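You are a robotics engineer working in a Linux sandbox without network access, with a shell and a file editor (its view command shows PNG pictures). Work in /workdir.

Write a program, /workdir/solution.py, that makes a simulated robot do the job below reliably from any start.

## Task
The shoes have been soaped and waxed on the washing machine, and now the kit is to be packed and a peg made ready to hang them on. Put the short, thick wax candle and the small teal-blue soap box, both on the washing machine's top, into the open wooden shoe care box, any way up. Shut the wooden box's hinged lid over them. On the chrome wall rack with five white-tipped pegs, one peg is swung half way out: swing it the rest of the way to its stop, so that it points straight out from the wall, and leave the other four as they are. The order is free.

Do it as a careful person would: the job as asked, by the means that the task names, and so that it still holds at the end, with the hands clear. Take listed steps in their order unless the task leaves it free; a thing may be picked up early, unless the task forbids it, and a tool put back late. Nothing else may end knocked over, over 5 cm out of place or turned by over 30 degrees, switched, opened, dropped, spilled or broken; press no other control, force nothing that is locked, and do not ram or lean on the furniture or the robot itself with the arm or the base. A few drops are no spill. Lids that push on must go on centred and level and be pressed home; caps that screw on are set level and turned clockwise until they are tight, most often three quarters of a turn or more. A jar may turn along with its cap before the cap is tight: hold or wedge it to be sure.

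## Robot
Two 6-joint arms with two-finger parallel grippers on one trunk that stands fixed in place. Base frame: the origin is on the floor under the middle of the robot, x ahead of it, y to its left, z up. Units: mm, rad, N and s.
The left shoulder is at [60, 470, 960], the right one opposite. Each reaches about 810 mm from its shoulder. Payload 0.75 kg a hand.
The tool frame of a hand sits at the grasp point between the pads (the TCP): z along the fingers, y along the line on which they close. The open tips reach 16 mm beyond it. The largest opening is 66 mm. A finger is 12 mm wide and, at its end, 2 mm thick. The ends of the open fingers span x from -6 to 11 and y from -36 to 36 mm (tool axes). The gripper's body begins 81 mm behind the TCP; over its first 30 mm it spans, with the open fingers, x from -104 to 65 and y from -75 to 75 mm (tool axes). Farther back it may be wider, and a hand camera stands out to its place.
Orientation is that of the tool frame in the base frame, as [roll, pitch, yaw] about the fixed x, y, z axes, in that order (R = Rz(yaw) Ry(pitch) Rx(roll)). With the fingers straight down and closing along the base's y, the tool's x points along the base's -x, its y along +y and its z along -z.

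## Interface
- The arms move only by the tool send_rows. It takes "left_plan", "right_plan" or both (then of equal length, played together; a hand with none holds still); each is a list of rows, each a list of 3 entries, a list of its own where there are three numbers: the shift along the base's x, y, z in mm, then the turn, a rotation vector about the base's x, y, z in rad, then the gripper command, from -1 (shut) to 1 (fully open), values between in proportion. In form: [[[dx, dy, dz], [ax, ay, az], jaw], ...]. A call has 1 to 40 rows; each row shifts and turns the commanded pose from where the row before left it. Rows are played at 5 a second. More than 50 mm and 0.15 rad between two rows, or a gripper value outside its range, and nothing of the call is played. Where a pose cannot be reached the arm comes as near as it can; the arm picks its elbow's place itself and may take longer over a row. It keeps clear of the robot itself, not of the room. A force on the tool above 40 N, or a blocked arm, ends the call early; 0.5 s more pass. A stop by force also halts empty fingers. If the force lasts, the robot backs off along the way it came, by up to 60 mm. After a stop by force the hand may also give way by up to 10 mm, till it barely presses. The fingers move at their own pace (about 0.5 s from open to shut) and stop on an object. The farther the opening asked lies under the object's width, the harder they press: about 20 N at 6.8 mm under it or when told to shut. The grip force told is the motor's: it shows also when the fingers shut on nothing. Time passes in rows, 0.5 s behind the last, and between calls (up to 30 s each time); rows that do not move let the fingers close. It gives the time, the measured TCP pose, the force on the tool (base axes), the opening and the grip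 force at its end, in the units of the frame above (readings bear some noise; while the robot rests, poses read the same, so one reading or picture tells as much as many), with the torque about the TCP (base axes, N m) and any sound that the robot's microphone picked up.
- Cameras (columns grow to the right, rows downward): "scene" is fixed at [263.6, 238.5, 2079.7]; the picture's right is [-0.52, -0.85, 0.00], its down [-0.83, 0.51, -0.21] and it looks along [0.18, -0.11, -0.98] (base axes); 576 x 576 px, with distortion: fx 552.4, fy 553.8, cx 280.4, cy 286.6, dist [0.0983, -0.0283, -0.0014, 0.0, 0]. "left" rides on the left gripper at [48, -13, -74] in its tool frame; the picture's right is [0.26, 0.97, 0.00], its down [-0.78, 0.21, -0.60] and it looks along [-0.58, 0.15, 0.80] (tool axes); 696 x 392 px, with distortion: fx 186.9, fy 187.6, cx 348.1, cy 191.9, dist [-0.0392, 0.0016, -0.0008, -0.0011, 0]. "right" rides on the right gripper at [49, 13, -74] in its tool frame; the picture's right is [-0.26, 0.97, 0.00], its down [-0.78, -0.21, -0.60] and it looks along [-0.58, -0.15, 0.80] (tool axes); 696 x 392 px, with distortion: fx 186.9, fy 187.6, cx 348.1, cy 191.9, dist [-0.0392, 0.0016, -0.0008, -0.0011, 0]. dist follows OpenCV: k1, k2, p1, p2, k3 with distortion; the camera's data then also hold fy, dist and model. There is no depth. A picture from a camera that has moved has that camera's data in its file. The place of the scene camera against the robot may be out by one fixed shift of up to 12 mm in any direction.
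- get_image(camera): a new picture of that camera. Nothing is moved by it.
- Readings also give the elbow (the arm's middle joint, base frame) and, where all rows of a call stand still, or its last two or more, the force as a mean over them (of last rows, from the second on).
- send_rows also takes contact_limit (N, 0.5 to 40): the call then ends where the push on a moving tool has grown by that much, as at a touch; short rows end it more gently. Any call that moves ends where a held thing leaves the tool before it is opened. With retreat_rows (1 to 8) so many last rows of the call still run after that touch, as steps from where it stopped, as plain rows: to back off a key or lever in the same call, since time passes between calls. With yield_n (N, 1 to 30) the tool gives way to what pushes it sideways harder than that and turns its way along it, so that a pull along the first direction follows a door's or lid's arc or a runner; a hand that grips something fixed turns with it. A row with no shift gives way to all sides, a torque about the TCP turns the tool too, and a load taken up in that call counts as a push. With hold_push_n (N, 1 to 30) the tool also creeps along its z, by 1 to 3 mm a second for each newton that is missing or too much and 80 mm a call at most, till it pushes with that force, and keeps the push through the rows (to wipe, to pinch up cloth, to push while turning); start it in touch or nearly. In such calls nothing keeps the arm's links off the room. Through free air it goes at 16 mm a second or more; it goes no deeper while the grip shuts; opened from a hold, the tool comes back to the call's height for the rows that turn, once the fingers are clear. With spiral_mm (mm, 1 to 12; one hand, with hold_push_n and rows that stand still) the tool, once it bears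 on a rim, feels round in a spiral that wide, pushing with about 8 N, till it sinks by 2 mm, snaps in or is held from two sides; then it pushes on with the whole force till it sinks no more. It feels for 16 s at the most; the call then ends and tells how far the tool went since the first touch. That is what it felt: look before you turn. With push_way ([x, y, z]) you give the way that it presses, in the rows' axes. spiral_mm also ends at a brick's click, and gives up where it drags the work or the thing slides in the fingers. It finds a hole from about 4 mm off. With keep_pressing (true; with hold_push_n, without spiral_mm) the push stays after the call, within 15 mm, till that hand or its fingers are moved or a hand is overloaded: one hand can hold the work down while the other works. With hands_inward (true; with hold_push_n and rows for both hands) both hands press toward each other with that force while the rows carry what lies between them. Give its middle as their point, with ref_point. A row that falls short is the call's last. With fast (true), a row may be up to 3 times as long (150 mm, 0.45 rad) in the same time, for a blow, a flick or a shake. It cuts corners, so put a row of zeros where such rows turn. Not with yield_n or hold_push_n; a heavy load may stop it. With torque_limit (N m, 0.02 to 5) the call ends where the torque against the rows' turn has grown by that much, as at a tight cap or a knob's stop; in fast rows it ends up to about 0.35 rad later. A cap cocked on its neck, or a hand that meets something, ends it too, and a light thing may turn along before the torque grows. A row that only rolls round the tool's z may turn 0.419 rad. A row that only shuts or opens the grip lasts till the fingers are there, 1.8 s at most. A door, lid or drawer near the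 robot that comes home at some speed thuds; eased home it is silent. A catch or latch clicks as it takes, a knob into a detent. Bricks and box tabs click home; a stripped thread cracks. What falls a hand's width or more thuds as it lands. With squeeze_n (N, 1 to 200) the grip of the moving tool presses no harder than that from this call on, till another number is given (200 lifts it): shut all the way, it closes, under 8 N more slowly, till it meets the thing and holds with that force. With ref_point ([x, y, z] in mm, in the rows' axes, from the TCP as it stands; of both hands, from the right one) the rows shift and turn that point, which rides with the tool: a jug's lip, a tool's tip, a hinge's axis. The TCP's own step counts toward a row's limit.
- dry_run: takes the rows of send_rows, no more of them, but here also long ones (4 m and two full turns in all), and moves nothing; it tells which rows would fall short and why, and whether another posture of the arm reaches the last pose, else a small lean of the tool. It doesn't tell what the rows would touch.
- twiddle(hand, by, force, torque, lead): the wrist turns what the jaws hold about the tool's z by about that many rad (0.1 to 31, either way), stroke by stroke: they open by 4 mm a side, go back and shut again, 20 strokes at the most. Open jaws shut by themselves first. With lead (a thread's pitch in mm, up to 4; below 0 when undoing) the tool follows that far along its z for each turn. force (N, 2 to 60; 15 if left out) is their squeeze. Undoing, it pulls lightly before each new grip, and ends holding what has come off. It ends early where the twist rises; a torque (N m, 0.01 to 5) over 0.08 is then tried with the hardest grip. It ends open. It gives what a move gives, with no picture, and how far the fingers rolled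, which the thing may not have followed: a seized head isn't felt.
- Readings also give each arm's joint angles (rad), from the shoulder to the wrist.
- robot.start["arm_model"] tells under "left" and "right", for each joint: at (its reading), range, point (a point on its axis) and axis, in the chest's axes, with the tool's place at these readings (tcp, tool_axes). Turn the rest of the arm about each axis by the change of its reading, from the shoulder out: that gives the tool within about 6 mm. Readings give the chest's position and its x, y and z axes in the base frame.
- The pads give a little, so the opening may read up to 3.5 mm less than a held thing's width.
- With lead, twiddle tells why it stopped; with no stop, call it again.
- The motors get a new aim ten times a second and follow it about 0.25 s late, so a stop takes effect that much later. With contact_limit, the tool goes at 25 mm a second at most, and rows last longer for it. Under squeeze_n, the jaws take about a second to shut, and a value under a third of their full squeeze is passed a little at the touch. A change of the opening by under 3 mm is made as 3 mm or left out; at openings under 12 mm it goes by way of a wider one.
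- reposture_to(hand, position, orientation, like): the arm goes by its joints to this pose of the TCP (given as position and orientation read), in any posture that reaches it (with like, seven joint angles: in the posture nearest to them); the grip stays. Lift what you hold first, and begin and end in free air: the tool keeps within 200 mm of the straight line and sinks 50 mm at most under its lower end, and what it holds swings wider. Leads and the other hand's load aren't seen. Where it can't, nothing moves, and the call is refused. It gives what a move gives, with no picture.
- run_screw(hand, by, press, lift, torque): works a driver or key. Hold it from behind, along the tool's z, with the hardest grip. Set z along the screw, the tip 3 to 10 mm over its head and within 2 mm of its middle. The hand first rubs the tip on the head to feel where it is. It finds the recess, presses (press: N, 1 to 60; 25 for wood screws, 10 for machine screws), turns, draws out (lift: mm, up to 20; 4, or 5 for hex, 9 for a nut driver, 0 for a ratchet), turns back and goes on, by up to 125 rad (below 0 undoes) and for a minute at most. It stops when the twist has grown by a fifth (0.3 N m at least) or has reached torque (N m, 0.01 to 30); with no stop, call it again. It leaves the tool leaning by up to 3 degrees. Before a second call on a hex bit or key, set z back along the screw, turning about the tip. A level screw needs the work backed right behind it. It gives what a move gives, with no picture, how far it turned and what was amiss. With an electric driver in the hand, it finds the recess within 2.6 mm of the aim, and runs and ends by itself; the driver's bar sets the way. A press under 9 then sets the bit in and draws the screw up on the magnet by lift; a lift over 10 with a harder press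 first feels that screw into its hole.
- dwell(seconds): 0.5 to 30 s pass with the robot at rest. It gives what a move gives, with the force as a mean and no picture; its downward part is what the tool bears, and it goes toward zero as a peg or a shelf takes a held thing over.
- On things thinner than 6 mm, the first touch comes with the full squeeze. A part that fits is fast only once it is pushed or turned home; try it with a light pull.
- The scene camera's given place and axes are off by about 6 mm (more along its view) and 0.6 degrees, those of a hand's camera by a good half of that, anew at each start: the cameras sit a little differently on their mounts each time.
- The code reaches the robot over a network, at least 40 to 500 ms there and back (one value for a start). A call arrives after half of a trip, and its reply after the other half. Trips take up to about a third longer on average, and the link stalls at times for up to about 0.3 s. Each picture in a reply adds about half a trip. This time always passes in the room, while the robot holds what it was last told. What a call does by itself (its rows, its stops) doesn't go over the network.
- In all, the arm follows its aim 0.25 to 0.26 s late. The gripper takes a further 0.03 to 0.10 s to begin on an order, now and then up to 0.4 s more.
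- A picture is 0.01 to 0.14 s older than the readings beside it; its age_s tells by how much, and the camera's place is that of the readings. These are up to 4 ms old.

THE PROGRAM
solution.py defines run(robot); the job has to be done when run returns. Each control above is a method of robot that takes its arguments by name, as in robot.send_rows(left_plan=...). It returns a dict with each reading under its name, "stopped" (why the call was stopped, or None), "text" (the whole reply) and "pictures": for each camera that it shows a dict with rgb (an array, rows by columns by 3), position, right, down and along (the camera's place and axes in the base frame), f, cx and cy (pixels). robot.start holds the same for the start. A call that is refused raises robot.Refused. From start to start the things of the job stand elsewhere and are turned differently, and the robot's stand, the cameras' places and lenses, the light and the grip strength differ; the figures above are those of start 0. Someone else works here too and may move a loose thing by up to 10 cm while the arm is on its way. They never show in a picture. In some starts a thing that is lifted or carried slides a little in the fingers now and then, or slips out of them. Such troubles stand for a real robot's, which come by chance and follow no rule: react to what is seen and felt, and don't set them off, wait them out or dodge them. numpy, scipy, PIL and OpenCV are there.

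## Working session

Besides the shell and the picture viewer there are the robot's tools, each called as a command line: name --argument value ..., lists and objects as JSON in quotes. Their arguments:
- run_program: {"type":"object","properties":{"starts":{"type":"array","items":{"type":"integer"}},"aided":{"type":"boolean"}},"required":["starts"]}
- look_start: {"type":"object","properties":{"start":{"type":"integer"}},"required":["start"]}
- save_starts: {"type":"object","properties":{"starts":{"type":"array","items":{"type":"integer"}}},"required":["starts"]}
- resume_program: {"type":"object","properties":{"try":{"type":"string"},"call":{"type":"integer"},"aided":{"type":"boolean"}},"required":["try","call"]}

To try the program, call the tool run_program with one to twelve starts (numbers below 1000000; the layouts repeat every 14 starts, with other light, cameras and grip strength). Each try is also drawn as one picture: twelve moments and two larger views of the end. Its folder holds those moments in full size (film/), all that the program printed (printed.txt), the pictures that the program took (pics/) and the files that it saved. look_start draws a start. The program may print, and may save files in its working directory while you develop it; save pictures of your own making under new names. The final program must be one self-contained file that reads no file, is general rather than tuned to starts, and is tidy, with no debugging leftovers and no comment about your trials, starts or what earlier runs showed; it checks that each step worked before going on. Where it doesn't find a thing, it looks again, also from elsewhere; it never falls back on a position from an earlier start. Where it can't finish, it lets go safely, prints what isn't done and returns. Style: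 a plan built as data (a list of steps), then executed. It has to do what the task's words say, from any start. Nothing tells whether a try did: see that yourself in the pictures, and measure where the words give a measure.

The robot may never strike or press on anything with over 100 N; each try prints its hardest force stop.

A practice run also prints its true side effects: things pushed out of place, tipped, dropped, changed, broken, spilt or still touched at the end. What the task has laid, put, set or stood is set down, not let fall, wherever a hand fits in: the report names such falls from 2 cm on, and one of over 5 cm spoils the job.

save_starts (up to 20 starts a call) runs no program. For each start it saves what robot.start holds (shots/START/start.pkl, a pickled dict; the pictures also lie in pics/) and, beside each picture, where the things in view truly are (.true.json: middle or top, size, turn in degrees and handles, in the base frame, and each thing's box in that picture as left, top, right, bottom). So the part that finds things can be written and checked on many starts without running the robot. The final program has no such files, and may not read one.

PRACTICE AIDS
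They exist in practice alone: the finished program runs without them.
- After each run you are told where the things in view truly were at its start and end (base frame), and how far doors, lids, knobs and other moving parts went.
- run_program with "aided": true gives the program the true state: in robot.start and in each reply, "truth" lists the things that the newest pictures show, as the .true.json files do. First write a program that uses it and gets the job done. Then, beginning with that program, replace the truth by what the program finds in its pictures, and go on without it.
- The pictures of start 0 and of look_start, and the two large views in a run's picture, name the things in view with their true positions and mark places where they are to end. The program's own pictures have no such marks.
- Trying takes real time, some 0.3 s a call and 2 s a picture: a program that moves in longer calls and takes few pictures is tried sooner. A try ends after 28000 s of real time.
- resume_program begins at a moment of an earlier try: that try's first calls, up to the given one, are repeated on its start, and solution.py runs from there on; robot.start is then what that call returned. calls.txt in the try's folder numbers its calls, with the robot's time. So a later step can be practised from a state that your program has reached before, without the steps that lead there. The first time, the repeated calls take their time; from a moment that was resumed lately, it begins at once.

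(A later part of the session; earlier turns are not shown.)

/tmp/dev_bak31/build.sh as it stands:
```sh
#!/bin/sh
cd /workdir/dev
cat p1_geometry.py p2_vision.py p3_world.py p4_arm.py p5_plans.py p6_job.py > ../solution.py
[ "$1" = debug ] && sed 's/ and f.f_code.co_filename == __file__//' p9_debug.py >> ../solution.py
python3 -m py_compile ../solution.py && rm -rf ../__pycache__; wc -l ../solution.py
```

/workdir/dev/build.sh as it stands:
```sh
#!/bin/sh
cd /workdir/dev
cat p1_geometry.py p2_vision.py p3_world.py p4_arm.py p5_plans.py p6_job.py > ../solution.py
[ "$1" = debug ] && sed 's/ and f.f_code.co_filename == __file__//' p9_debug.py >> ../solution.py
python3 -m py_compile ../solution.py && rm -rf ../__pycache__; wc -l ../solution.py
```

```bash
cd /workdir/dev; cat p4_arm.py p5_plans.py
```

```text
# ---------------------------------------------------------------- the arms

UPPER_ARM_LENGTH, UPPER_ARM_BEND, FOREARM_LENGTH, HAND_LENGTH = 305.8, 0.196, 300.0, 199.8
ROOMY = 25.0  # the clearance wanted on free ways
CREEP_STEP = 2.0


class Arm:
    """One arm. Its poses are true ones, as far as they are known; its joint angles are as read."""

    def __init__(self, robot, world, side):
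        model = robot.start["arm_model"][side]
        self.robot, self.world, self.side = robot, world, side
        self.sense = -1 if side == "left" else 1
        self.shoulder = np.add(robot.start["chest position"], model["point"][1])
        self.limits = np.delete(model["range"], 2, axis=0) + [0.07, -0.07]
        self.limits[[2, 4], 0] = 0.6, 0.3  # neither the elbow nor the wrist is ever quite straight
        self.take_reading(robot.start)
        self.aim, self.home, self.opening, self.held = self.read, self.read, FULL_OPENING, None
        view = View(side, robot.start["pictures"][side])
        self.given_mount = self.read.inverse().times(view.given)
        self.mount = camera_mount(view, self.read, self.width)

    def take_reading(self, reply):
        orientation = Rotation.from_euler("xyz", reply[self.side + "_orientation"]).as_matrix()
        self.read = Pose(np.array(reply[self.side + "_position"], float), orientation)
        self.joints = np.delete(reply[self.side + "_joint angles"], 2)
        self.width = reply[self.side + "_width"]

    @property
    def pose(self):
        return self.world.true_pose(self.side, self.read)

    def is_near(self, pose):
        miss = self.pose.to(pose)
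        return length(miss[:3]) < 28 and length(miss[3:]) < 12 * DEG

    def links(self, q):
        """The frames of the upper arm, the forearm, the wrist and the tool at these joint angles."""
        waist = rz(self.sense * q[0])
        upper = Pose(self.shoulder, waist @ ry(q[1] + UPPER_ARM_BEND))
        fore = Pose(upper.carry(UPPER_ARM_LENGTH * UP), waist @ ry(q[1] + q[2]))
        wrist = Pose(fore.p, fore.R @ rz(self.sense * q[3]))
        hand = Pose(fore.carry(FOREARM_LENGTH * UP), wrist.R @ ry(q[4]) @ rz(self.sense * q[5]))
        return upper, fore, wrist, hand.backed(-HAND_LENGTH)

    def pose_at(self, q):
        return self.world.true_pose(self.side, self.links(q)[-1])

    def solve(self, pose):
        """The joint angles for a pose, or None if it is out of easy reach."""
        read = self.world.read_pose(self.side, pose)
        span = read.backed(HAND_LENGTH).p - self.shoulder
        a, b, c = UPPER_ARM_LENGTH, FOREARM_LENGTH, length(span)
        if not abs(a - b) < c < a + b:
            return None
        slope = np.arctan2(length(span[:2]), span[2])
        upper = slope - np.arccos((a * a + c * c - b * b) / (2 * a * c)) - UPPER_ARM_BEND
        fore = slope + np.arccos((b * b + c * c - a * a) / (2 * b * c))
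        m = (rz(bearing(span)) @ ry(fore)).T @ read.R
        q = np.array([self.sense * bearing(span), upper, fore - upper, self.sense * np.arctan2(m[1, 2], m[0, 2]),
                      np.arccos(np.clip(m[2, 2], -1, 1)), self.sense * np.arctan2(m[2, 1], -m[2, 0])])
        return q if np.all((q > self.limits[:, 0]) & (q < self.limits[:, 1])) else None

    def leaned(self, pose, angle):
        """The pose with the fingers swung away from the shoulder by this angle."""
        return Pose(pose.p, turn(-angle * rz(bearing(pose.p - self.shoulder))[:, 1]) @ pose.R)

    def raised(self, pose, height):
        """Joint angles that bring the hand up to this height, leaning it no more than it takes."""
        pose = pose.shifted(UP * max(height - pose.p[2], 0))
        solutions = (self.solve(self.leaned(pose, angle * DEG)) for angle in range(0, 51, 5))
        return next((q for q in solutions if q is not None), None)

    def finger_bodies(self, pose, opening, shapes=FINGERS):
        half = opening / 2 * pose.R[:, 1]
        return [Body("finger", shape, pose.shifted(side * half)) for side, shape in shapes.items()]

    def held_bodies(self, pose, held):
        return [Body(held.name, held.shape, pose.times(held.pose))] if held else []

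    def link_bodies(self, q):
        upper, fore, wrist, _ = self.links(q)
        pose = self.pose_at(q)
        return ([Body("arm", UPPER_ARM, upper), Body("arm", FOREARM[0], fore), Body("arm", FOREARM[1], wrist)]
                + [Body("arm", shape, pose) for shape in PALM + [HAND_CAMERA]])

    def room(self, pose, opening=None, held=None, but=None, enough=ROOMY):
        """The clearance that the arm, its fingers and a held thing would have at a pose."""
        q = self.solve(pose)
        return -np.inf if q is None else self.room_at(q, opening, held, but, enough)

    def room_at(self, q, opening=None, held=None, but=None, enough=ROOMY):
        pose, obstacles = self.pose_at(q), self.world.all_bodies(but)
        fingers = self.finger_bodies(pose, self.width if opening is None else opening)
        enough = clearance(fingers, obstacles + [self.world.ground(-4)], enough)
        enough = clearance(self.link_bodies(q), obstacles + [self.world.ground(LOW_CLUTTER)], enough)
        return clearance(self.held_bodies(pose, held), obstacles, enough) if held else enough

    def find_way(self, goal):
        """The shortest way with room to spare: direct, or by one or two poses higher up or nearer the shoulder."""
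        start, end, here = self.joints, self.solve(goal), self.pose
        require(end is not None, "a pose is out of reach")
        most = min(self.room_at(q, held=self.held) for q in (start, end))
        lowest = min(here.p[2], goal.p[2], self.world["top"] + 150)
        vias = [self.solve(pose.backed(distance)) for pose in (here, goal) for distance in (50, 100)]
        for pose, pull, height in itertools.product(map(self.pose_at, np.linspace(start, end, 4)),
                                                    (0, 0.2, 0.4), (200, 270, 320, 360, 400)):
            pulled = pose.shifted(pull * (self.shoulder - pose.p) * [1, 1, 0])
            vias.append(self.raised(pulled, self.world["top"] + height))
        stops = np.array([start, end] + list({tuple(q) for q in vias if q is not None}))
        counts = (abs(stops[:, None] - stops) @ [25, 25, 20, 8, 10, 5]).astype(int) + 1
        leg_rooms = {}

        def leg(a, b):
            return np.linspace(stops[a], stops[b], counts[a, b] + 1)[1:]

        def room(q):
            return min(self.pose_at(q).p[2] - lowest + ROOMY + 10, self.room_at(q, held=self.held, enough=most))

        def leg_room(a, b, floor):
            if (a, b) not in leg_rooms:
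                coarse_to_fine = (q for k in (0, 4, 2, 6, 1, 3, 5, 7) for q in leg(a, b)[::-1][k::8])
                leg_rooms[a, b] = least(map(room, coarse_to_fine), floor)
            return leg_rooms[a, b]

        def merit(way, floor):
            legs = list(zip(way, way[1:]))
            return least((leg_room(a, b, floor) for a, b in legs[::2] + legs[1::2]), floor)

        ways = [(0, *between, 1) for k in range(3) for between in itertools.permutations(range(2, len(stops)), k)]
        # A load is better kept over the top than taken out towards the robot.
        outward = [0.06 * max(min(here.p[0], goal.p[0]) - self.pose_at(q).p[0], 0) * bool(self.held) for q in stops]
        way = best_of([(0.1 * counts[way[:-1], way[1:]].sum() + len(way) + max(outward[k] for k in way), way)
                       for way in ways], merit, most, min(most - 4, 10))
        require(way, "there is no free way")
        return [self.pose_at(q) for a, b in zip(way, way[1:]) for q in leg(a, b)]

    def play(self, poses, pace=30.0, **options):
        """Pass through the poses at up to `pace` mm a row, easing in and out. Gives why it was stopped, or None."""
        path = [self.aim] + [self.world.read_pose(self.side, pose) for pose in poses]
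        steps = np.array([a.to(b) for a, b in zip(path, path[1:])])
        due = np.r_[0, np.cumsum(np.maximum(length(steps[:, :3]), 300 * length(steps[:, 3:])) / pace + 1e-6)]
        for count in itertools.count(1):
            speeds = np.minimum(np.minimum(np.arange(1, count + 1), np.arange(count, 0, -1)) / 3, 1)
            if speeds.sum() >= due[-1]:
                break
        places = np.interp(np.cumsum(speeds) / speeds.sum() * due[-1], due, np.arange(len(path)))
        segments = np.minimum(places.astype(int), len(steps) - 1)
        marks = [self.aim] + [path[k].moved(steps[k] * (place - k)) for k, place in zip(segments, places)]
        rows = [a.to(b) for a, b in zip(marks, marks[1:])]
        for first in range(0, len(rows), 40):
            stopped = self.send(rows[first:first + 40], marks[min(first + 40, len(rows))], **options)
            if stopped:
                return stopped
        return None

    def send(self, rows, aim, **options):
        jaw = 2 * self.opening / FULL_OPENING - 1
        plan = [[row[:3].tolist(), row[3:].tolist(), jaw] for row in rows]
        before = self.joints
        reply = self.robot.send_rows(**{self.side + "_plan": plan}, **options)
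        self.take_reading(reply)
        self.world.follow_arm(self.side, length((self.joints - before)[:5]))
        stopped = reply["stopped"] or ("it fell short" if length(self.read.p - aim.p) > 45 else None)
        self.aim = self.read if stopped else aim
        return stopped

    def follow(self, poses, pace=30.0):
        """Pass through the poses in free air."""
        stopped = self.play(poses, pace)
        if self.held and self.width < self.held.shape.high.min():
            name, self.held = self.held.name, None
            raise Trouble(f"the {name} slipped out of the fingers")
        require(not stopped, f"the arm was stopped: {stopped}")
        self.aim = self.aim.moved(0.5 * self.aim.to(self.read))

    def slide(self, pose, pace=20.0):
        self.follow([pose], pace)

    def settle(self, pose, tolerance):
        """Make up for the sag and the friction of the joints till the hand is at the pose."""
        for _ in range(4):
            miss = self.pose.to(pose)
            if length(miss[:3]) < tolerance and length(miss[3:]) < 0.7 * tolerance * DEG:
                break
            self.aim = self.read
            self.slide(pose)
        return length(self.pose.to(pose)[:3])

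    def creep(self, poses, run_in):
        """Go through poses a short step apart till the hand lags or its grip slides. Tells whether it was held up.

        The first `run_in` steps may be used up by the friction of the joints."""
        places, width = [self.read.p], self.width
        for count, pose in enumerate(poses):
            aim = self.world.read_pose(self.side, pose)
            way = self.aim.to(aim)
            if self.send([way / 2] * 2, aim) or self.width < width - 1.2:
                return True
            places.append(self.read.p)
            if count > run_in and (places[-1] - places[-3]) @ way[:3] < 0.7 * way[:3] @ way[:3]:
                return True
        return False

    def set_opening(self, opening):
        if opening != self.opening:
            self.opening = opening
            self.send([np.zeros(6)] * 2, self.aim)

    def withdraw(self):
        """Leave a tight spot in a straight line: backwards, upwards, or between the two."""
        here, now = self.pose, self.room_at(self.joints, held=self.held)
        if now >= ROOMY - 8:
            return
        back = -here.R[:, 2]
        exits = [(0.03 * distance + cost, here.shifted(distance * way / length(way)))
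                 for distance in (30, 60, 90, 120, 160, 200) for cost, way in ((0, back), (1, back + UP), (2, UP))]

        def merit(goal, _):
            rooms = [self.room(pose, held=self.held) for pose in here.line(goal, 6)]
            return rooms[-1] + 3 * min(min(rooms) - now + 2, 0) if min(rooms) > -np.inf else -np.inf

        goal = best_of(exits, merit, ROOMY, now)
        if goal is not None:
            self.slide(goal)

    def travel(self, goal, opening=FULL_OPENING):
        """Go to a pose in the open; an empty hand comes with this opening."""
        self.withdraw()
        if not self.held:
            self.set_opening(opening)
        self.follow(self.find_way(goal), 30.0 if self.held else 40.0)


# ---------------------------------------------------------------- how to take hold

SNUG = 14.0  # the clearance wanted where the hand goes in between things
GRIP_DEPTH, LIFT, RELEASE_SLACK, SPOT_HOVER = 12.0, 80.0, 11.0, 140.0
LID_PUSH_RADIUS, PEG_GRIP, PEG_HOVER = 128.0, 22.0, 110.0
LID_AJAR = 2 * DEG  # from here on the lid is eased home
EASY_ELBOW = 1.0  # with a straighter elbow, the friction of the joints reads as a large force
PEG_OVERSWING = 11 * DEG  # how far beyond square to the wall the stop is felt for

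# The tool's pose in the thing's frame, the thing as it will sit in the hand, the least and the greatest
# width at which the fingers may close on it, and the opening to come with.
Grasp = namedtuple("Grasp", "tool held widths opening")


def twist(arm, pose, yaw):
    """By how many degrees a hand of this yaw is turned from its easiest."""
    return abs((yaw - bearing(pose.p - arm.shoulder) + np.pi) % (2 * np.pi) - np.pi) / DEG


def plan_grasp(arm, name):
    """The most upright grasp across a thing's narrow side that leaves the hand room."""
    world = arm.world
    thing, half = world.pose(name), SHAPES[name].high
    across = min((k for k in range(3) if abs(thing.R[2, k]) < 0.5), key=lambda k: half[k])
    width = 2 * half[across] + 2
    yaws = bearing(thing.R[:, across]) + np.arange(90, 450, 15 if world.is_round(name) else 180) * DEG
    point = thing.p + UP * (abs(thing.R[2]) @ half - GRIP_DEPTH)
    options = [(0.15 * abs(pitch) + 0.15 * abs(roll) + 0.008 * roll ** 2
                + 0.012 * twist(arm, thing, yaw) + 0.02 * (FULL_OPENING - opening),
                (yaw, pitch * DEG, roll * DEG, opening))
               for yaw in yaws for pitch in range(-40, 41, 10) for roll in range(-30, 31, 6)
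               for opening in {min(width + slack, FULL_OPENING) for slack in (13, 19, 26)}]

    def grasp_of(option):
        yaw, pitch, roll, opening = option
        tool, square = (Pose(point, rz(yaw) @ FINGERS_DOWN @ rx(r) @ ry(pitch)).times(Pose(-PAD, np.eye(3)))
                        for r in (roll, 0))
        between = tool.local(thing.carry(SHAPES[name].edge))
        between = between[between[:, 2] < FINGERTIP[2], 1]
        tool = tool.shifted(tool.R[:, 1] * (between.max() + between.min()) / 2)
        held = Body(name, SHAPES[name], square.inverse().times(thing))
        widths = (width - 6, np.ptp(between) + 9)
        return Grasp(thing.inverse().times(tool), held, widths, opening), (opening - np.ptp(between)) / 2

    def merit(option, floor):
        grasp, play = grasp_of(option)
        most = min(SNUG, play + 3)
        return grasp_room(arm, grasp, most, floor) if most > floor else most

    option = best_of(options, merit, SNUG, 0)
    require(option, f"there is no room to take the {name}")
    return grasp_of(option)[0]


def grasp_room(arm, grasp, most, floor=-np.inf):
    tool = arm.world.pose(grasp.held.name).times(grasp.tool)
    return least((arm.room(tool.backed(d), grasp.opening, grasp.held if d > 30 else None, grasp.held.name, most)
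                  for d in (0, 80, 35, 17, 57)), floor)


def plan_lift(arm, tool):
    """Where to lift the held thing to: up and, as far as there is room, in over the top, away from its front edge."""
    inward = np.clip(arm.world["box"][0] - tool.p[0], 0, 50)
    options = [(3 * (1 - share), tool.backed(LIFT).shifted([share * inward, 0, 0])) for share in (1, 0.5, 0)]

    def merit(goal, floor):
        return least((arm.room(pose, held=arm.held, enough=SNUG) for pose in tool.line(goal, 5)), floor)

    return best_of(options, merit, SNUG, 0) or tool.backed(LIFT)


def plan_spot(arm, opening, leave_room):
    """Where and how to set the held thing down in the box: the tool's pose in the box's frame."""
    world, held = arm.world, arm.held
    box = world.pose("box")
    far = -np.sign(box.local(arm.shoulder)[0])
    thing_up = held.pose.R @ world.rests[held.name][2]
    held_pitch = np.arctan2(thing_up[0], -thing_up[2])
    options = []
    for yaw, pitch, along, across in itertools.product(
            np.add.outer([0, 90, 180, 270], [-20, 0, 20]).ravel() * DEG,
            {round(share * held_pitch, 2) for share in (0, 0.5, 1)}, (0, 8, 16, 24), (-7, 0, 7)):
        tool = Pose(np.zeros(3), ry(-far * along * DEG) @ rx(across * DEG) @ rz(yaw) @ FINGERS_DOWN @ ry(pitch))
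        corners = tool.times(held.pose).carry(held.shape.corners)
        height = BOX_FLOOR - corners[:, 2].min()
        points = np.vstack([corners] + [b.pose.carry(b.shape.edge) for b in arm.finger_bodies(tool, opening)])
        points = points[points[:, 2] < BOX_RIM - height]
        at_rim = points + np.outer((BOX_RIM - height - points[:, 2]) / tool.R[2, 2], tool.R[:, 2])
        swept = np.vstack([points, at_rim])[:, :2]
        low, high = -BOX_INSIDE + SNUG - swept.min(0), BOX_INSIDE - SNUG - swept.max(0)
        if np.any(high - low < -2 * (SNUG - 4)):
            continue
        low, high = np.minimum(low, (low + high) / 2), np.maximum(high, (low + high) / 2)
        cost = (0.15 * np.arccos(min((tool.R @ thing_up)[2], 1)) / DEG + 0.05 * np.arccos(-tool.R[2, 2]) / DEG
                + 0.005 * twist(arm, box, world["box"][2] + yaw))
        for x, y, drop in itertools.product(np.r_[low[0] - 5, np.linspace(low[0], high[0], 7), high[0] + 5],
                                            np.linspace(low[1], high[1], 1 + int(min((high[1] - low[1]) / 6, 3))),
                                            (0, 6, 12)):
            options.append((cost + 1.2 * drop + 0.15 * leave_room * max(45 - far * x, 0),
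                            Pose(np.array([x, y, height + drop]), tool.R)))

    spot = best_of(options, lambda spot, floor: spot_room(arm, spot, opening, floor), SNUG, 1)
    require(spot, f"there is no room for the {held.name} in the box")
    return spot


def spot_room(arm, spot, opening, floor=-np.inf):
    tool = arm.world.pose("box").times(spot)
    return least((arm.room(tool.backed(d), opening, arm.held if d else None, enough=SNUG)
                  for d in (0, SPOT_HOVER, 18, 70, 42, 105)), floor)


def plan_lid(arm):
    """Poses that bring the shut fingertips in behind the lid and carry it down its arc till it is nearly shut."""
    world = arm.world
    angles = np.linspace(max(world["lid"], LID_AJAR), LID_AJAR, 2 + int(max(world["lid"], 0) / (8 * DEG)))
    behind = world.lid_at(min(angles[0], 90 * DEG)).R[:, 2]
    others = [b for b in world.all_bodies() if b.shape is not LID] + [world.ground(LOW_CLUTTER)]

    def poses_of(option):
        offset, yaw, lean, run_up = option
        poses = []
        for angle in angles:
            point = world.lid_at(angle).carry([offset, -LID_PUSH_RADIUS, LID_THICKNESS])
            pose = Pose(point, rz(bearing(point - arm.shoulder) + yaw) @ FINGERS_DOWN)
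            poses.append(arm.leaned(pose, lean * ramp(angle, -30 * DEG, 70 * DEG)).times(Pose(-FINGERTIP, np.eye(3))))
        return [poses[0].shifted(run_up * behind)] + poses

    def rooms(poses):
        yield arm.room(poses[0], 0)
        yield ROOMY * min(arm.solve(poses[0])[2] / EASY_ELBOW, 1)
        for angle, pose in zip(angles, poses[1:]):
            q = arm.solve(pose)
            lids = [Body("lid", shape, world.lid_at(max(angle - ahead * DEG, 0)))
                    for ahead in (0, 12, 24) for shape in (LID, CLASP)]
            yield -np.inf if q is None else clearance(arm.link_bodies(q), others + lids, ROOMY)
        yield ROOMY if arm.raised(poses[0], world["top"] + 320) is not None else 0

    options = [(0.04 * abs(offset) + 0.02 * abs(yaw) + 0.1 * lean + 0.03 * run_up,
                (offset, yaw * DEG, lean * DEG, run_up))
               for offset in (-90, -60, 60, 90) for yaw in range(-90, 91, 30)
               for lean in range(0, 51, 10) for run_up in (50, 70, 90)]
    option = best_of(options, lambda option, floor: least(rooms(poses_of(option)), floor), ROOMY, 5)
    require(option, "there is no room to shut the lid")
    return poses_of(option)


def peg_grasp(arm, style, swung=0.0):
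    """The level hand with one finger over the peg and one under it, once the peg has swung by this much."""
    point, (skew, roll) = arm.world.peg_at(swung).carry([PEG_GRIP, 0, 0]), style
    return Pose(point, rz(bearing(point - arm.shoulder) + skew) @ ry(90 * DEG) @ rz(roll)).times(Pose(-PAD, np.eye(3)))


def plan_swing(arm, sense, shunned):
    """The way of holding the peg with which this arm swings it farthest, and by how much."""
    swings = np.arange(0, max(PEG_OVERSWING - sense * arm.world["peg"][3], 0) + 2 * DEG, 2 * DEG)

    def span(style):
        grasp = peg_grasp(arm, style)
        if min(arm.room(grasp.backed(d), FULL_OPENING, but="peg") for d in (PEG_HOVER, PEG_HOVER / 2)) < SNUG:
            return -1.0
        reached = -1.0
        for swung in swings:
            pose = peg_grasp(arm, style, sense * swung)
            rod = arm.world.peg_at(sense * swung).R[:, 0]
            if rod @ pose.R[:, 2] < -0.1 or arm.room(pose, FULL_OPENING, but="peg") < SNUG:
                break
            reached = swung
        return reached

    styles = itertools.product(np.array([24, -24, 19, -19, 30, -30, 14, -14, 38, -38]) * DEG, (90 * DEG, -90 * DEG))
    return max(((style, span(style)) for style in styles if style not in shunned), key=lambda pair: pair[1])
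```

```bash
cd /workdir/dev; cat p6_job.py; cat p9_debug.py
```

```text
# ---------------------------------------------------------------- the job

THINGS = ("soap", "candle")
# High poses from which the left hand overlooks the work: x, y, z, yaw and lean. The right hand's mirror them.
LOOKOUTS = [(320, 350, 1215, -35, 25), (300, 260, 1240, -15, 40), (400, 330, 1160, -90, 0), (360, 220, 1190, -30, 5),
            (380, 400, 1080, 0, 0), (490, 380, 1130, -90, 10), (390, 120, 1170, 60, 25), (330, 470, 1100, -60, 0)]
LID_SHUT, PEG_HOME = 4 * DEG, 1.2 * DEG  # how near to their stops they must be seen
TOUCH = 10.0  # the growth of force, in N, that counts as a touch


class Job:
    """The steps of the job. Each one checks its own result and raises Trouble if that is not as it should be."""

    def __init__(self, robot):
        self.robot, self.world = robot, World()
        self.arms = {side: Arm(robot, self.world, side) for side in ("left", "right")}
        self.arm = self.arms["left"]
        self.seen, self.taken_from = set(), None
        self.swing_sense, self.blind_styles = None, set()

    # ---- looking

    def shoot(self, camera, picture=None):
        view = View(camera, picture or self.robot.get_image(camera=camera)["pictures"][camera])
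        if camera == "scene":
            bodies = [body for arm in self.arms.values() for body in arm.link_bodies(arm.joints)
                      + arm.finger_bodies(arm.pose, arm.width, FINGER_SHADES) + arm.held_bodies(arm.pose, arm.held)]
            return Shot(view, None, None, lambda world: bodies)
        arm = self.arms[camera]
        tool, width, held = view.given.times(arm.given_mount.inverse()), arm.width, arm.held

        def shades(world):
            pose = world.true_pose(camera, tool)
            return arm.finger_bodies(pose, width, FINGER_SHADES) + arm.held_bodies(pose, held)

        return Shot(view, arm.mount, tool, shades)

    def look(self, camera=None, sought=None, picture=None):
        shot = self.shoot(camera or self.arm.side, picture)
        loose = [name for name in THINGS if not (self.arm.held and self.arm.held.name == name)]
        self.seen = self.world.observe(shot, ["box"] + loose * bool(self.world["lid"] > 60 * DEG), sought)
        return shot

    def sees(self, name, camera=None):
        self.look(camera, sought=name)
        return name in self.seen

    def lookouts(self):
        """Take the hand to one lookout after another."""
        arm = self.arm
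        for x, y, z, yaw, lean in LOOKOUTS:
            pose = arm.leaned(Pose(np.array([x, -arm.sense * y, z], float), rz(-arm.sense * yaw * DEG) @ FINGERS_DOWN),
                              lean * DEG)
            q = arm.raised(pose, z)
            if q is not None and arm.room_at(q, FULL_OPENING, arm.held) >= ROOMY:
                arm.travel(arm.pose_at(q))
                yield

    def locate(self, name):
        """Look for a thing from here, from above and from the lookouts. Tells whether it was found."""
        return (self.sees(name) or self.sees(name, "scene")
                or any(self.sees(name) for _ in self.lookouts()) or self.sees(name, "scene"))

    def find_box(self):
        if not self.world.known:
            self.look("scene", picture=self.robot.start["pictures"]["scene"])
        if "box" in self.world.known:
            self.use(min(self.arms.values(), key=lambda arm: length(arm.shoulder - self.world.pose("box").p)))
        require(self.locate("box"), "the wooden box is nowhere to be seen")

    def find_peg(self):
        overview, shots = self.look("scene"), []
        for _ in self.lookouts():
            shots.append(self.look())
            if len(shots) > 2:
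                overview = self.look("scene")
            if self.world.find_peg([overview] + shots[-3:]):
                heading = self.world["peg"][3]
                if not self.swing_sense or abs(heading) > 3 * PEG_STOP:
                    self.swing_sense = -np.sign(heading)
                return
        raise Trouble("no peg is seen to stand away from the wall")

    # ---- packing

    def pack(self, name):
        require(not self.arm.held or self.arm.held.name == name, "the hand is not free")
        if not self.arm.held:
            require(name in self.world.sure or self.locate(name), f"the {name} is nowhere to be seen")
            if self.is_packed(name):
                return
            self.pick(name)
        self.stow()
        self.locate(name)
        require(self.is_packed(name), f"the {name} is not in the box")

    def is_packed(self, name):
        return name in self.world.known and self.world.over_box(self.world.pose(name).p)

    def pick(self, name):
        arm, world = self.arm, self.world

        def tool(distance):
            return world.pose(name).times(grasp.tool).backed(distance)

        for _ in range(4):
            grasp = plan_grasp(arm, name)
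            planned_room = grasp_room(arm, grasp, SNUG)
            hover = next((d for d in (80, 110, 150, 190, 230) if arm.room(tool(d), grasp.opening) >= ROOMY), 80)
            arm.travel(tool(hover), grasp.opening)
            require(self.locate(name), f"the {name} is nowhere to be seen")
            require(not self.is_packed(name), f"the {name} is in the box already")
            if arm.is_near(tool(hover)) and grasp_room(arm, grasp, SNUG) > max(planned_room - 3, 0):
                break
        else:
            raise Trouble(f"the {name} does not stay where it was seen")
        for distance in [80] * (hover > 120) + [40]:
            arm.settle(tool(hover), 6)
            arm.slide(tool(distance))
            require(self.sees(name) and arm.is_near(tool(distance)), f"the {name} is no longer under the hand")
            hover = distance
        arm.settle(tool(hover), 3)
        arm.slide(tool(0), 12)
        require(arm.settle(tool(0), 2.5) < 7, f"the hand does not get down over the {name}")
        self.look()
        require(length(arm.pose.p - tool(0).p) < 12, f"the {name} is no longer between the fingers")
        self.taken_from = tool(0)
        arm.set_opening(0)
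        world.forget(name)
        if not grasp.widths[0] < arm.width < grasp.widths[1]:
            arm.set_opening(grasp.opening)
            arm.slide(self.taken_from.backed(LIFT))
            raise Trouble(f"the fingers did not close on the {name}")
        arm.held = grasp.held
        arm.slide(plan_lift(arm, self.taken_from), 15)

    def stow(self):
        arm, world = self.arm, self.world
        opening = min(arm.width + RELEASE_SLACK + 2, FULL_OPENING)
        leave_room = not any(map(self.is_packed, THINGS))

        def tool(distance):
            return world.pose("box").times(spot).backed(distance)

        for _ in range(4):
            spot = plan_spot(arm, opening, leave_room)
            planned_room = spot_room(arm, spot, opening)
            arm.travel(tool(SPOT_HOVER))
            sightings = [self.sees("box", camera) for camera in ("scene", arm.side)]
            require(any(sightings) or self.locate("box"), "the wooden box is not seen")
            if arm.is_near(tool(SPOT_HOVER)) and spot_room(arm, spot, opening) > max(planned_room - 4, 0):
                break
        else:
            raise Trouble("the wooden box does not stay where it was seen")
        arm.settle(tool(SPOT_HOVER), 4)
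        arm.slide(tool(40))
        arm.settle(tool(40), 3)
        self.set_down(tool(0), opening)
        arm.slide(tool(SPOT_HOVER))

    def set_down(self, tool, opening):
        """Lower the held thing till it stands, and let go of it."""
        arm, world = self.arm, self.world
        name = arm.held.name
        touched = arm.play([tool.backed(16)], 10)
        for _ in range(3):
            if not touched and arm.pose.p[2] - tool.p[2] > 4:
                arm.aim = arm.read
                touched = arm.play([tool.backed(-2)], 5, contact_limit=TOUCH)
        require(arm.pose.p[2] - tool.p[2] < 22, f"the {name} does not go all the way down")
        thing, rest = arm.pose.times(arm.held.pose), world.rests[name]
        arm.held = None
        arm.set_opening(opening)
        heading, lift = bearing((thing.R @ rest.T)[:, 0]), BOX_FLOOR * world.over_box(thing.p)
        world.plant(name, np.r_[thing.p[:2], heading, lift], rest)

    # ---- the lid

    def shut_lid(self):
        arm, world = self.arm, self.world
        require("box" in self.seen or self.locate("box"), "the wooden box is not seen")
        for _ in range(4):
            poses, box = plan_lid(arm), world.pose("box")
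            arm.travel(poses[0], 0)
            self.look("scene", sought="box")
            moved = box.to(world.pose("box"))
            if length(moved[:3]) < 12 and length(moved[3:]) < 4 * DEG:
                break
        else:
            raise Trouble("the wooden box does not stay where it was seen")
        arm.settle(poses[0], 5)
        if not arm.play(poses[1:], 14):
            arm.creep([poses[-1].shifted(-depth * UP) for depth in np.arange(1, 25) * CREEP_STEP], 4)
        arm.aim = arm.read
        _, across, up = world.lid_at(0).local(arm.pose.carry(FINGERTIP))
        pressed_to = np.arctan2(up - LID_THICKNESS, -across)
        world.plant("lid", np.clip(pressed_to, 0, world["lid"]))
        arm.slide(arm.pose.backed(70))
        arm.set_opening(FULL_OPENING)
        require(any(world.find_lid(self.shoot(arm.side)) for _ in self.lookouts()), "the lid is not seen")
        require(max(pressed_to, world["lid"]) < LID_SHUT, "the lid is not shut")

    # ---- the peg

    def swing_peg(self):
        """Swing the peg till its stop is both felt and seen. Where one hand's reach ends, the other takes over."""
        require(not self.arm.held, "the hand is not free")
        short = self.peg_shortfall()
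        for _ in self.arms:
            plans = [(arm, *plan_swing(arm, self.swing_sense, self.blind_styles)) for arm in self.arms.values()]
            arm, style, span = max(plans, key=lambda plan: plan[2])
            if span <= PEG_HOME:
                break
            self.use(arm)
            self.take_peg(style)
            held_up = self.carry_peg(style, span)
            self.leave_peg()
            before, short = short, self.peg_shortfall()
            goes_no_farther = before - PEG_HOME < short < PEG_STOP + PEG_HOME
            if held_up and (short <= PEG_HOME or goes_no_farther):
                return
        require(short <= PEG_HOME, "the peg is not at its stop")

    def peg_shortfall(self):
        """By how much the peg is seen to be short of its stop."""
        if not self.world.measure_peg(self.shoot("scene")):
            self.park()
            if not self.world.measure_peg(self.shoot("scene")):
                self.find_peg()
        return PEG_STOP - self.swing_sense * self.world["peg"][3]

    def take_peg(self, style):
        arm, world, sightings = self.arm, self.world, 0
        arm.travel(peg_grasp(arm, style).backed(PEG_HOVER))
        for distance in (0.6 * PEG_HOVER, 0.25 * PEG_HOVER, 0):
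            sightings += world.follow_peg(self.shoot(arm.side), [4 if sightings else 15] * 3) is not None
            if not (sightings or distance):
                self.blind_styles.add(style)
                self.find_peg()
                raise Trouble("the hand's camera did not show the peg where it was expected")
            require(arm.solve(peg_grasp(arm, style)) is not None, "the peg is out of reach")
            arm.slide(peg_grasp(arm, style).backed(distance))
            arm.settle(peg_grasp(arm, style).backed(distance), 4)
        arm.set_opening(0)
        if not PEG_RADIUS < arm.width < 3 * TIP_RADIUS:
            self.leave_peg()
            raise Trouble("the fingers did not close on the peg")

    def carry_peg(self, style, span):
        """Swing the gripped peg briskly till nearly straight, then step by step. Tells whether it was held up."""
        arm, world, sense = self.arm, self.world, self.swing_sense
        pivot = world.pose("peg").carry([PEG_LENGTH, 0, 0])
        start = arm.pose.carry(PAD) - pivot
        brisk, step = np.clip(-sense * world["peg"][3] - 2 * DEG, 0, span), CREEP_STEP / PEG_LENGTH

        def arc(angles):
            return [peg_grasp(arm, style, sense * angle) for angle in angles]

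        held_up = arm.play(arc(np.linspace(0, brisk, 20)), 14) or arm.creep(arc(np.arange(brisk + step, span, step)), 8)
        world.swing_peg(bearing(rz(-bearing(start)) @ (arm.pose.carry(PAD) - pivot)))
        return bool(held_up)

    def leave_peg(self):
        """Open and draw off along the rod, where a touch would not turn it; a little upwards, as the arm sags."""
        arm, peg = self.arm, self.world.pose("peg")
        arm.set_opening(FULL_OPENING)
        here = arm.pose.shifted(UP * (peg.p[2] - arm.pose.p[2] + 12))
        for distance in (20, 45, 95):
            arm.aim = arm.read
            arm.slide(here.shifted(-distance * peg.R[:, 0]))

    # ---- the hands

    def use(self, arm):
        if arm is not self.arm:
            self.park()
            self.arm = arm

    def park(self):
        arm = self.arm
        self.let_go()
        if length(arm.read.p - arm.home.p) > 30:
            arm.travel(self.world.true_pose(arm.side, arm.home))
        require(arm.room_at(arm.joints) >= ROOMY, "the hand is not clear")

    def let_go(self):
        """Put a held thing back where it was taken from."""
        arm = self.arm
        if arm.held:
            above = self.taken_from.backed(LIFT)
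            arm.travel(above)
            arm.settle(above, 4)
            self.set_down(self.taken_from, FULL_OPENING)
            arm.slide(above)

    def recover(self):
        """After trouble: open an empty hand and draw it back."""
        self.seen = set()
        if not self.arm.held:
            self.arm.set_opening(min(max(self.arm.opening, self.arm.width + 16), FULL_OPENING))
        self.arm.withdraw()

    def attempt(self, action, *arguments):
        try:
            action(self, *arguments)
            return True
        except (Trouble, self.robot.Refused, np.linalg.LinAlgError) as trouble:
            print(f"Trouble: {trouble}.")
            return False


Step = namedtuple("Step", "name goal action arguments needs attempts")

PLAN = [
    Step("box found", "find the wooden box", Job.find_box, (), (), 2),
    Step("peg found", "find the peg that is half way out", Job.find_peg, (), (), 2),
    Step("soap packed", "put the soap box into the wooden box", Job.pack, ("soap",), ("box found",), 6),
    Step("candle packed", "put the candle into the wooden box", Job.pack, ("candle",), ("box found",), 6),
    Step("lid shut", "shut the lid", Job.shut_lid, (), ("soap packed", "candle packed"), 3),
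    Step("peg out", "swing the peg out to its stop", Job.swing_peg, (), ("peg found",), 4),
    Step("hands clear", "take the hands clear", Job.park, (), (), 3),
]


def run(robot):
    job, done = Job(robot), set()
    for step in PLAN:
        for _ in range(step.attempts * done.issuperset(step.needs)):
            if job.attempt(step.action, *step.arguments):
                done.add(step.name)
                break
            job.attempt(Job.recover)
        job.attempt(Job.let_go)
    left_undone = [step.goal for step in PLAN if step.name not in done]
    print("Not done: " + "; ".join(left_undone) + "." if left_undone else "All done.")


# ---------------------------------------------------------------- DEBUG
import pickle as _pickle, time as _time, traceback as _tb
np.set_printoptions(precision=1, suppress=True, linewidth=200)
_LOG, _SHOTS, _TRUTH, _MOVES = open("trace.txt", "w"), [], {}, []
_NAMES = {"soap": "laundry soap box", "candle": "pillar candle", "box": "shoe care box"}
_T0 = _time.process_time()
def _say(*a): print(*a, file=_LOG, flush=True)
class _Spy:
    def __init__(s, robot): s.r, s.start, s.Refused, s.n = robot, robot.start, robot.Refused, 0; s.note(robot.start)
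    def note(s, r):
        for t in r.get("truth") or []: _TRUTH[t["name"]] = t
    def send_rows(s, **k):
        s.n += 1; s.last = s.r.send_rows(**k); _MOVES.append((s.n, k, {a: b for a, b in s.last.items() if a not in ('pictures', 'truth')})); return s.last
    def get_image(s, **k):
        s.n += 1; r = s.r.get_image(**k); s.note(r); s.pic = r["pictures"][k["camera"]]; return r
_send = Arm.send
def _send2(self, rows, aim, **o):
    import sys
    f, who = sys._getframe(1), []
    while f and len(who) < 4:
        if f.f_code.co_name not in ("play", "follow", "slide", "attempt", "run", "_run2") and f.f_code.co_filename == __file__: who.append(f.f_code.co_name)
        f = f.f_back
    st = _send(self, rows, aim, **o); r = self.robot.last; m = aim.to(self.read)
    extra = [l for l in r["text"].split("\n") if l and not l.startswith(("left", "right", "chest", "t:"))]
    _say(self.robot.n, f"t{r['t']:.0f}", self.side[0], "<".join(who[:2]), len(rows), self.pose.p.round(0), "lag", m[:3], m[3:] / DEG, "F", np.array(r[self.side + "_force"]).round(0), "w", self.width, st or "", *extra)
    return st
Arm.send = _send2
_shoot = Job.shoot
def _shoot2(self, camera, picture=None):
    shot = _shoot(self, camera, picture)
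    arm = self.arms.get(camera)
    _SHOTS.append(dict(n=self.robot.n, camera=camera, picture=picture or self.robot.pic, world=self.world.clone(), mount=shot.mount, tool=shot.tool, shades=shot.shades(self.world), truth=dict(_TRUTH)))
    return shot
Job.shoot = _shoot2
_look = Job.look
def _look2(self, *a, **k):
    shot = _look(self, *a, **k); w = self.world; s = ""
    _SHOTS[-1]["after"] = w.clone()
    for n in ("box",) + THINGS:
        if n in w.known:
            s += f" {n}{'+' if n in self.seen else '-'}{w.clone().fit(shot, n, (3,)):.2f}"
            s += f"{w[n][:2] - _TRUTH[_NAMES[n]]['centre'][:2]}" if _NAMES[n] in _TRUTH else f"{w[n][:2].round(0)}"
            if n != "box" and w.rests[n][2, 2] < 0.5: s += "LYING"
    _say(self.robot.n, "LOOK", shot.view.camera, f"top{w['top']:.0f} lid{w['lid'] / DEG:.0f}" + s, f"cpu{_time.process_time() - _T0:.0f}")
    return shot
Job.look = _look2
def _wrap(cls, name, show):
    f = getattr(cls, name)
    def g(self, *a, **k):
        r = f(self, *a, **k); _say("  ", name, show(self, r)); return r
    setattr(cls, name, g)
_wrap(World, "measure_peg", lambda s, r: (r, s["peg"][:3], round(s["peg"][3] / DEG, 1), round(getattr(s, "dbg", -1), 2), _TRUTH.get("second towel arm", {}).get("now")))
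_wrap(Job, "find_peg", lambda s, r: (s.world["peg"][:3], round(s.world["peg"][3] / DEG, 1)))
_wrap(Job, "carry_peg", lambda s, r: (r, s.world["peg"][:3], round(s.world["peg"][3] / DEG, 1)))
_wrap(World, "follow_peg", lambda s, r: r)
_wrap(World, "find_lid", lambda s, r: (r, round(s["lid"] / DEG, 1)))
_attempt = Job.attempt
def _attempt2(self, action, *a):
    r = _attempt(self, action, *a)
    if not r: _say("TROUBLE in", action.__name__, a); print("  at call", self.robot.n)
    return r
Job.attempt = _attempt2
_run = run
def run(robot):
    try: _run(_Spy(robot))
    finally:
        for s in _SHOTS:
            for k in ("world", "after"):
                if k in s: s[k] = s[k].__dict__
            for k in ("mount", "tool"): s[k] = s[k] and tuple(s[k])
            s["shades"] = [(b.name, b.shape.corners, tuple(b.pose)) for b in s["shades"]]
            s["picture"] = {k: v for k, v in s["picture"].items()}
        _pickle.dump(({a: b for a, b in robot.start.items() if a not in ("pictures", "truth")}, _MOVES), open("moves.pkl", "wb"))
        _pickle.dump(_SHOTS, open("shots.pkl", "wb"))
```

```bash
cd /workdir/dev; ./build.sh debug
```

```text
1606 ../solution.py
```

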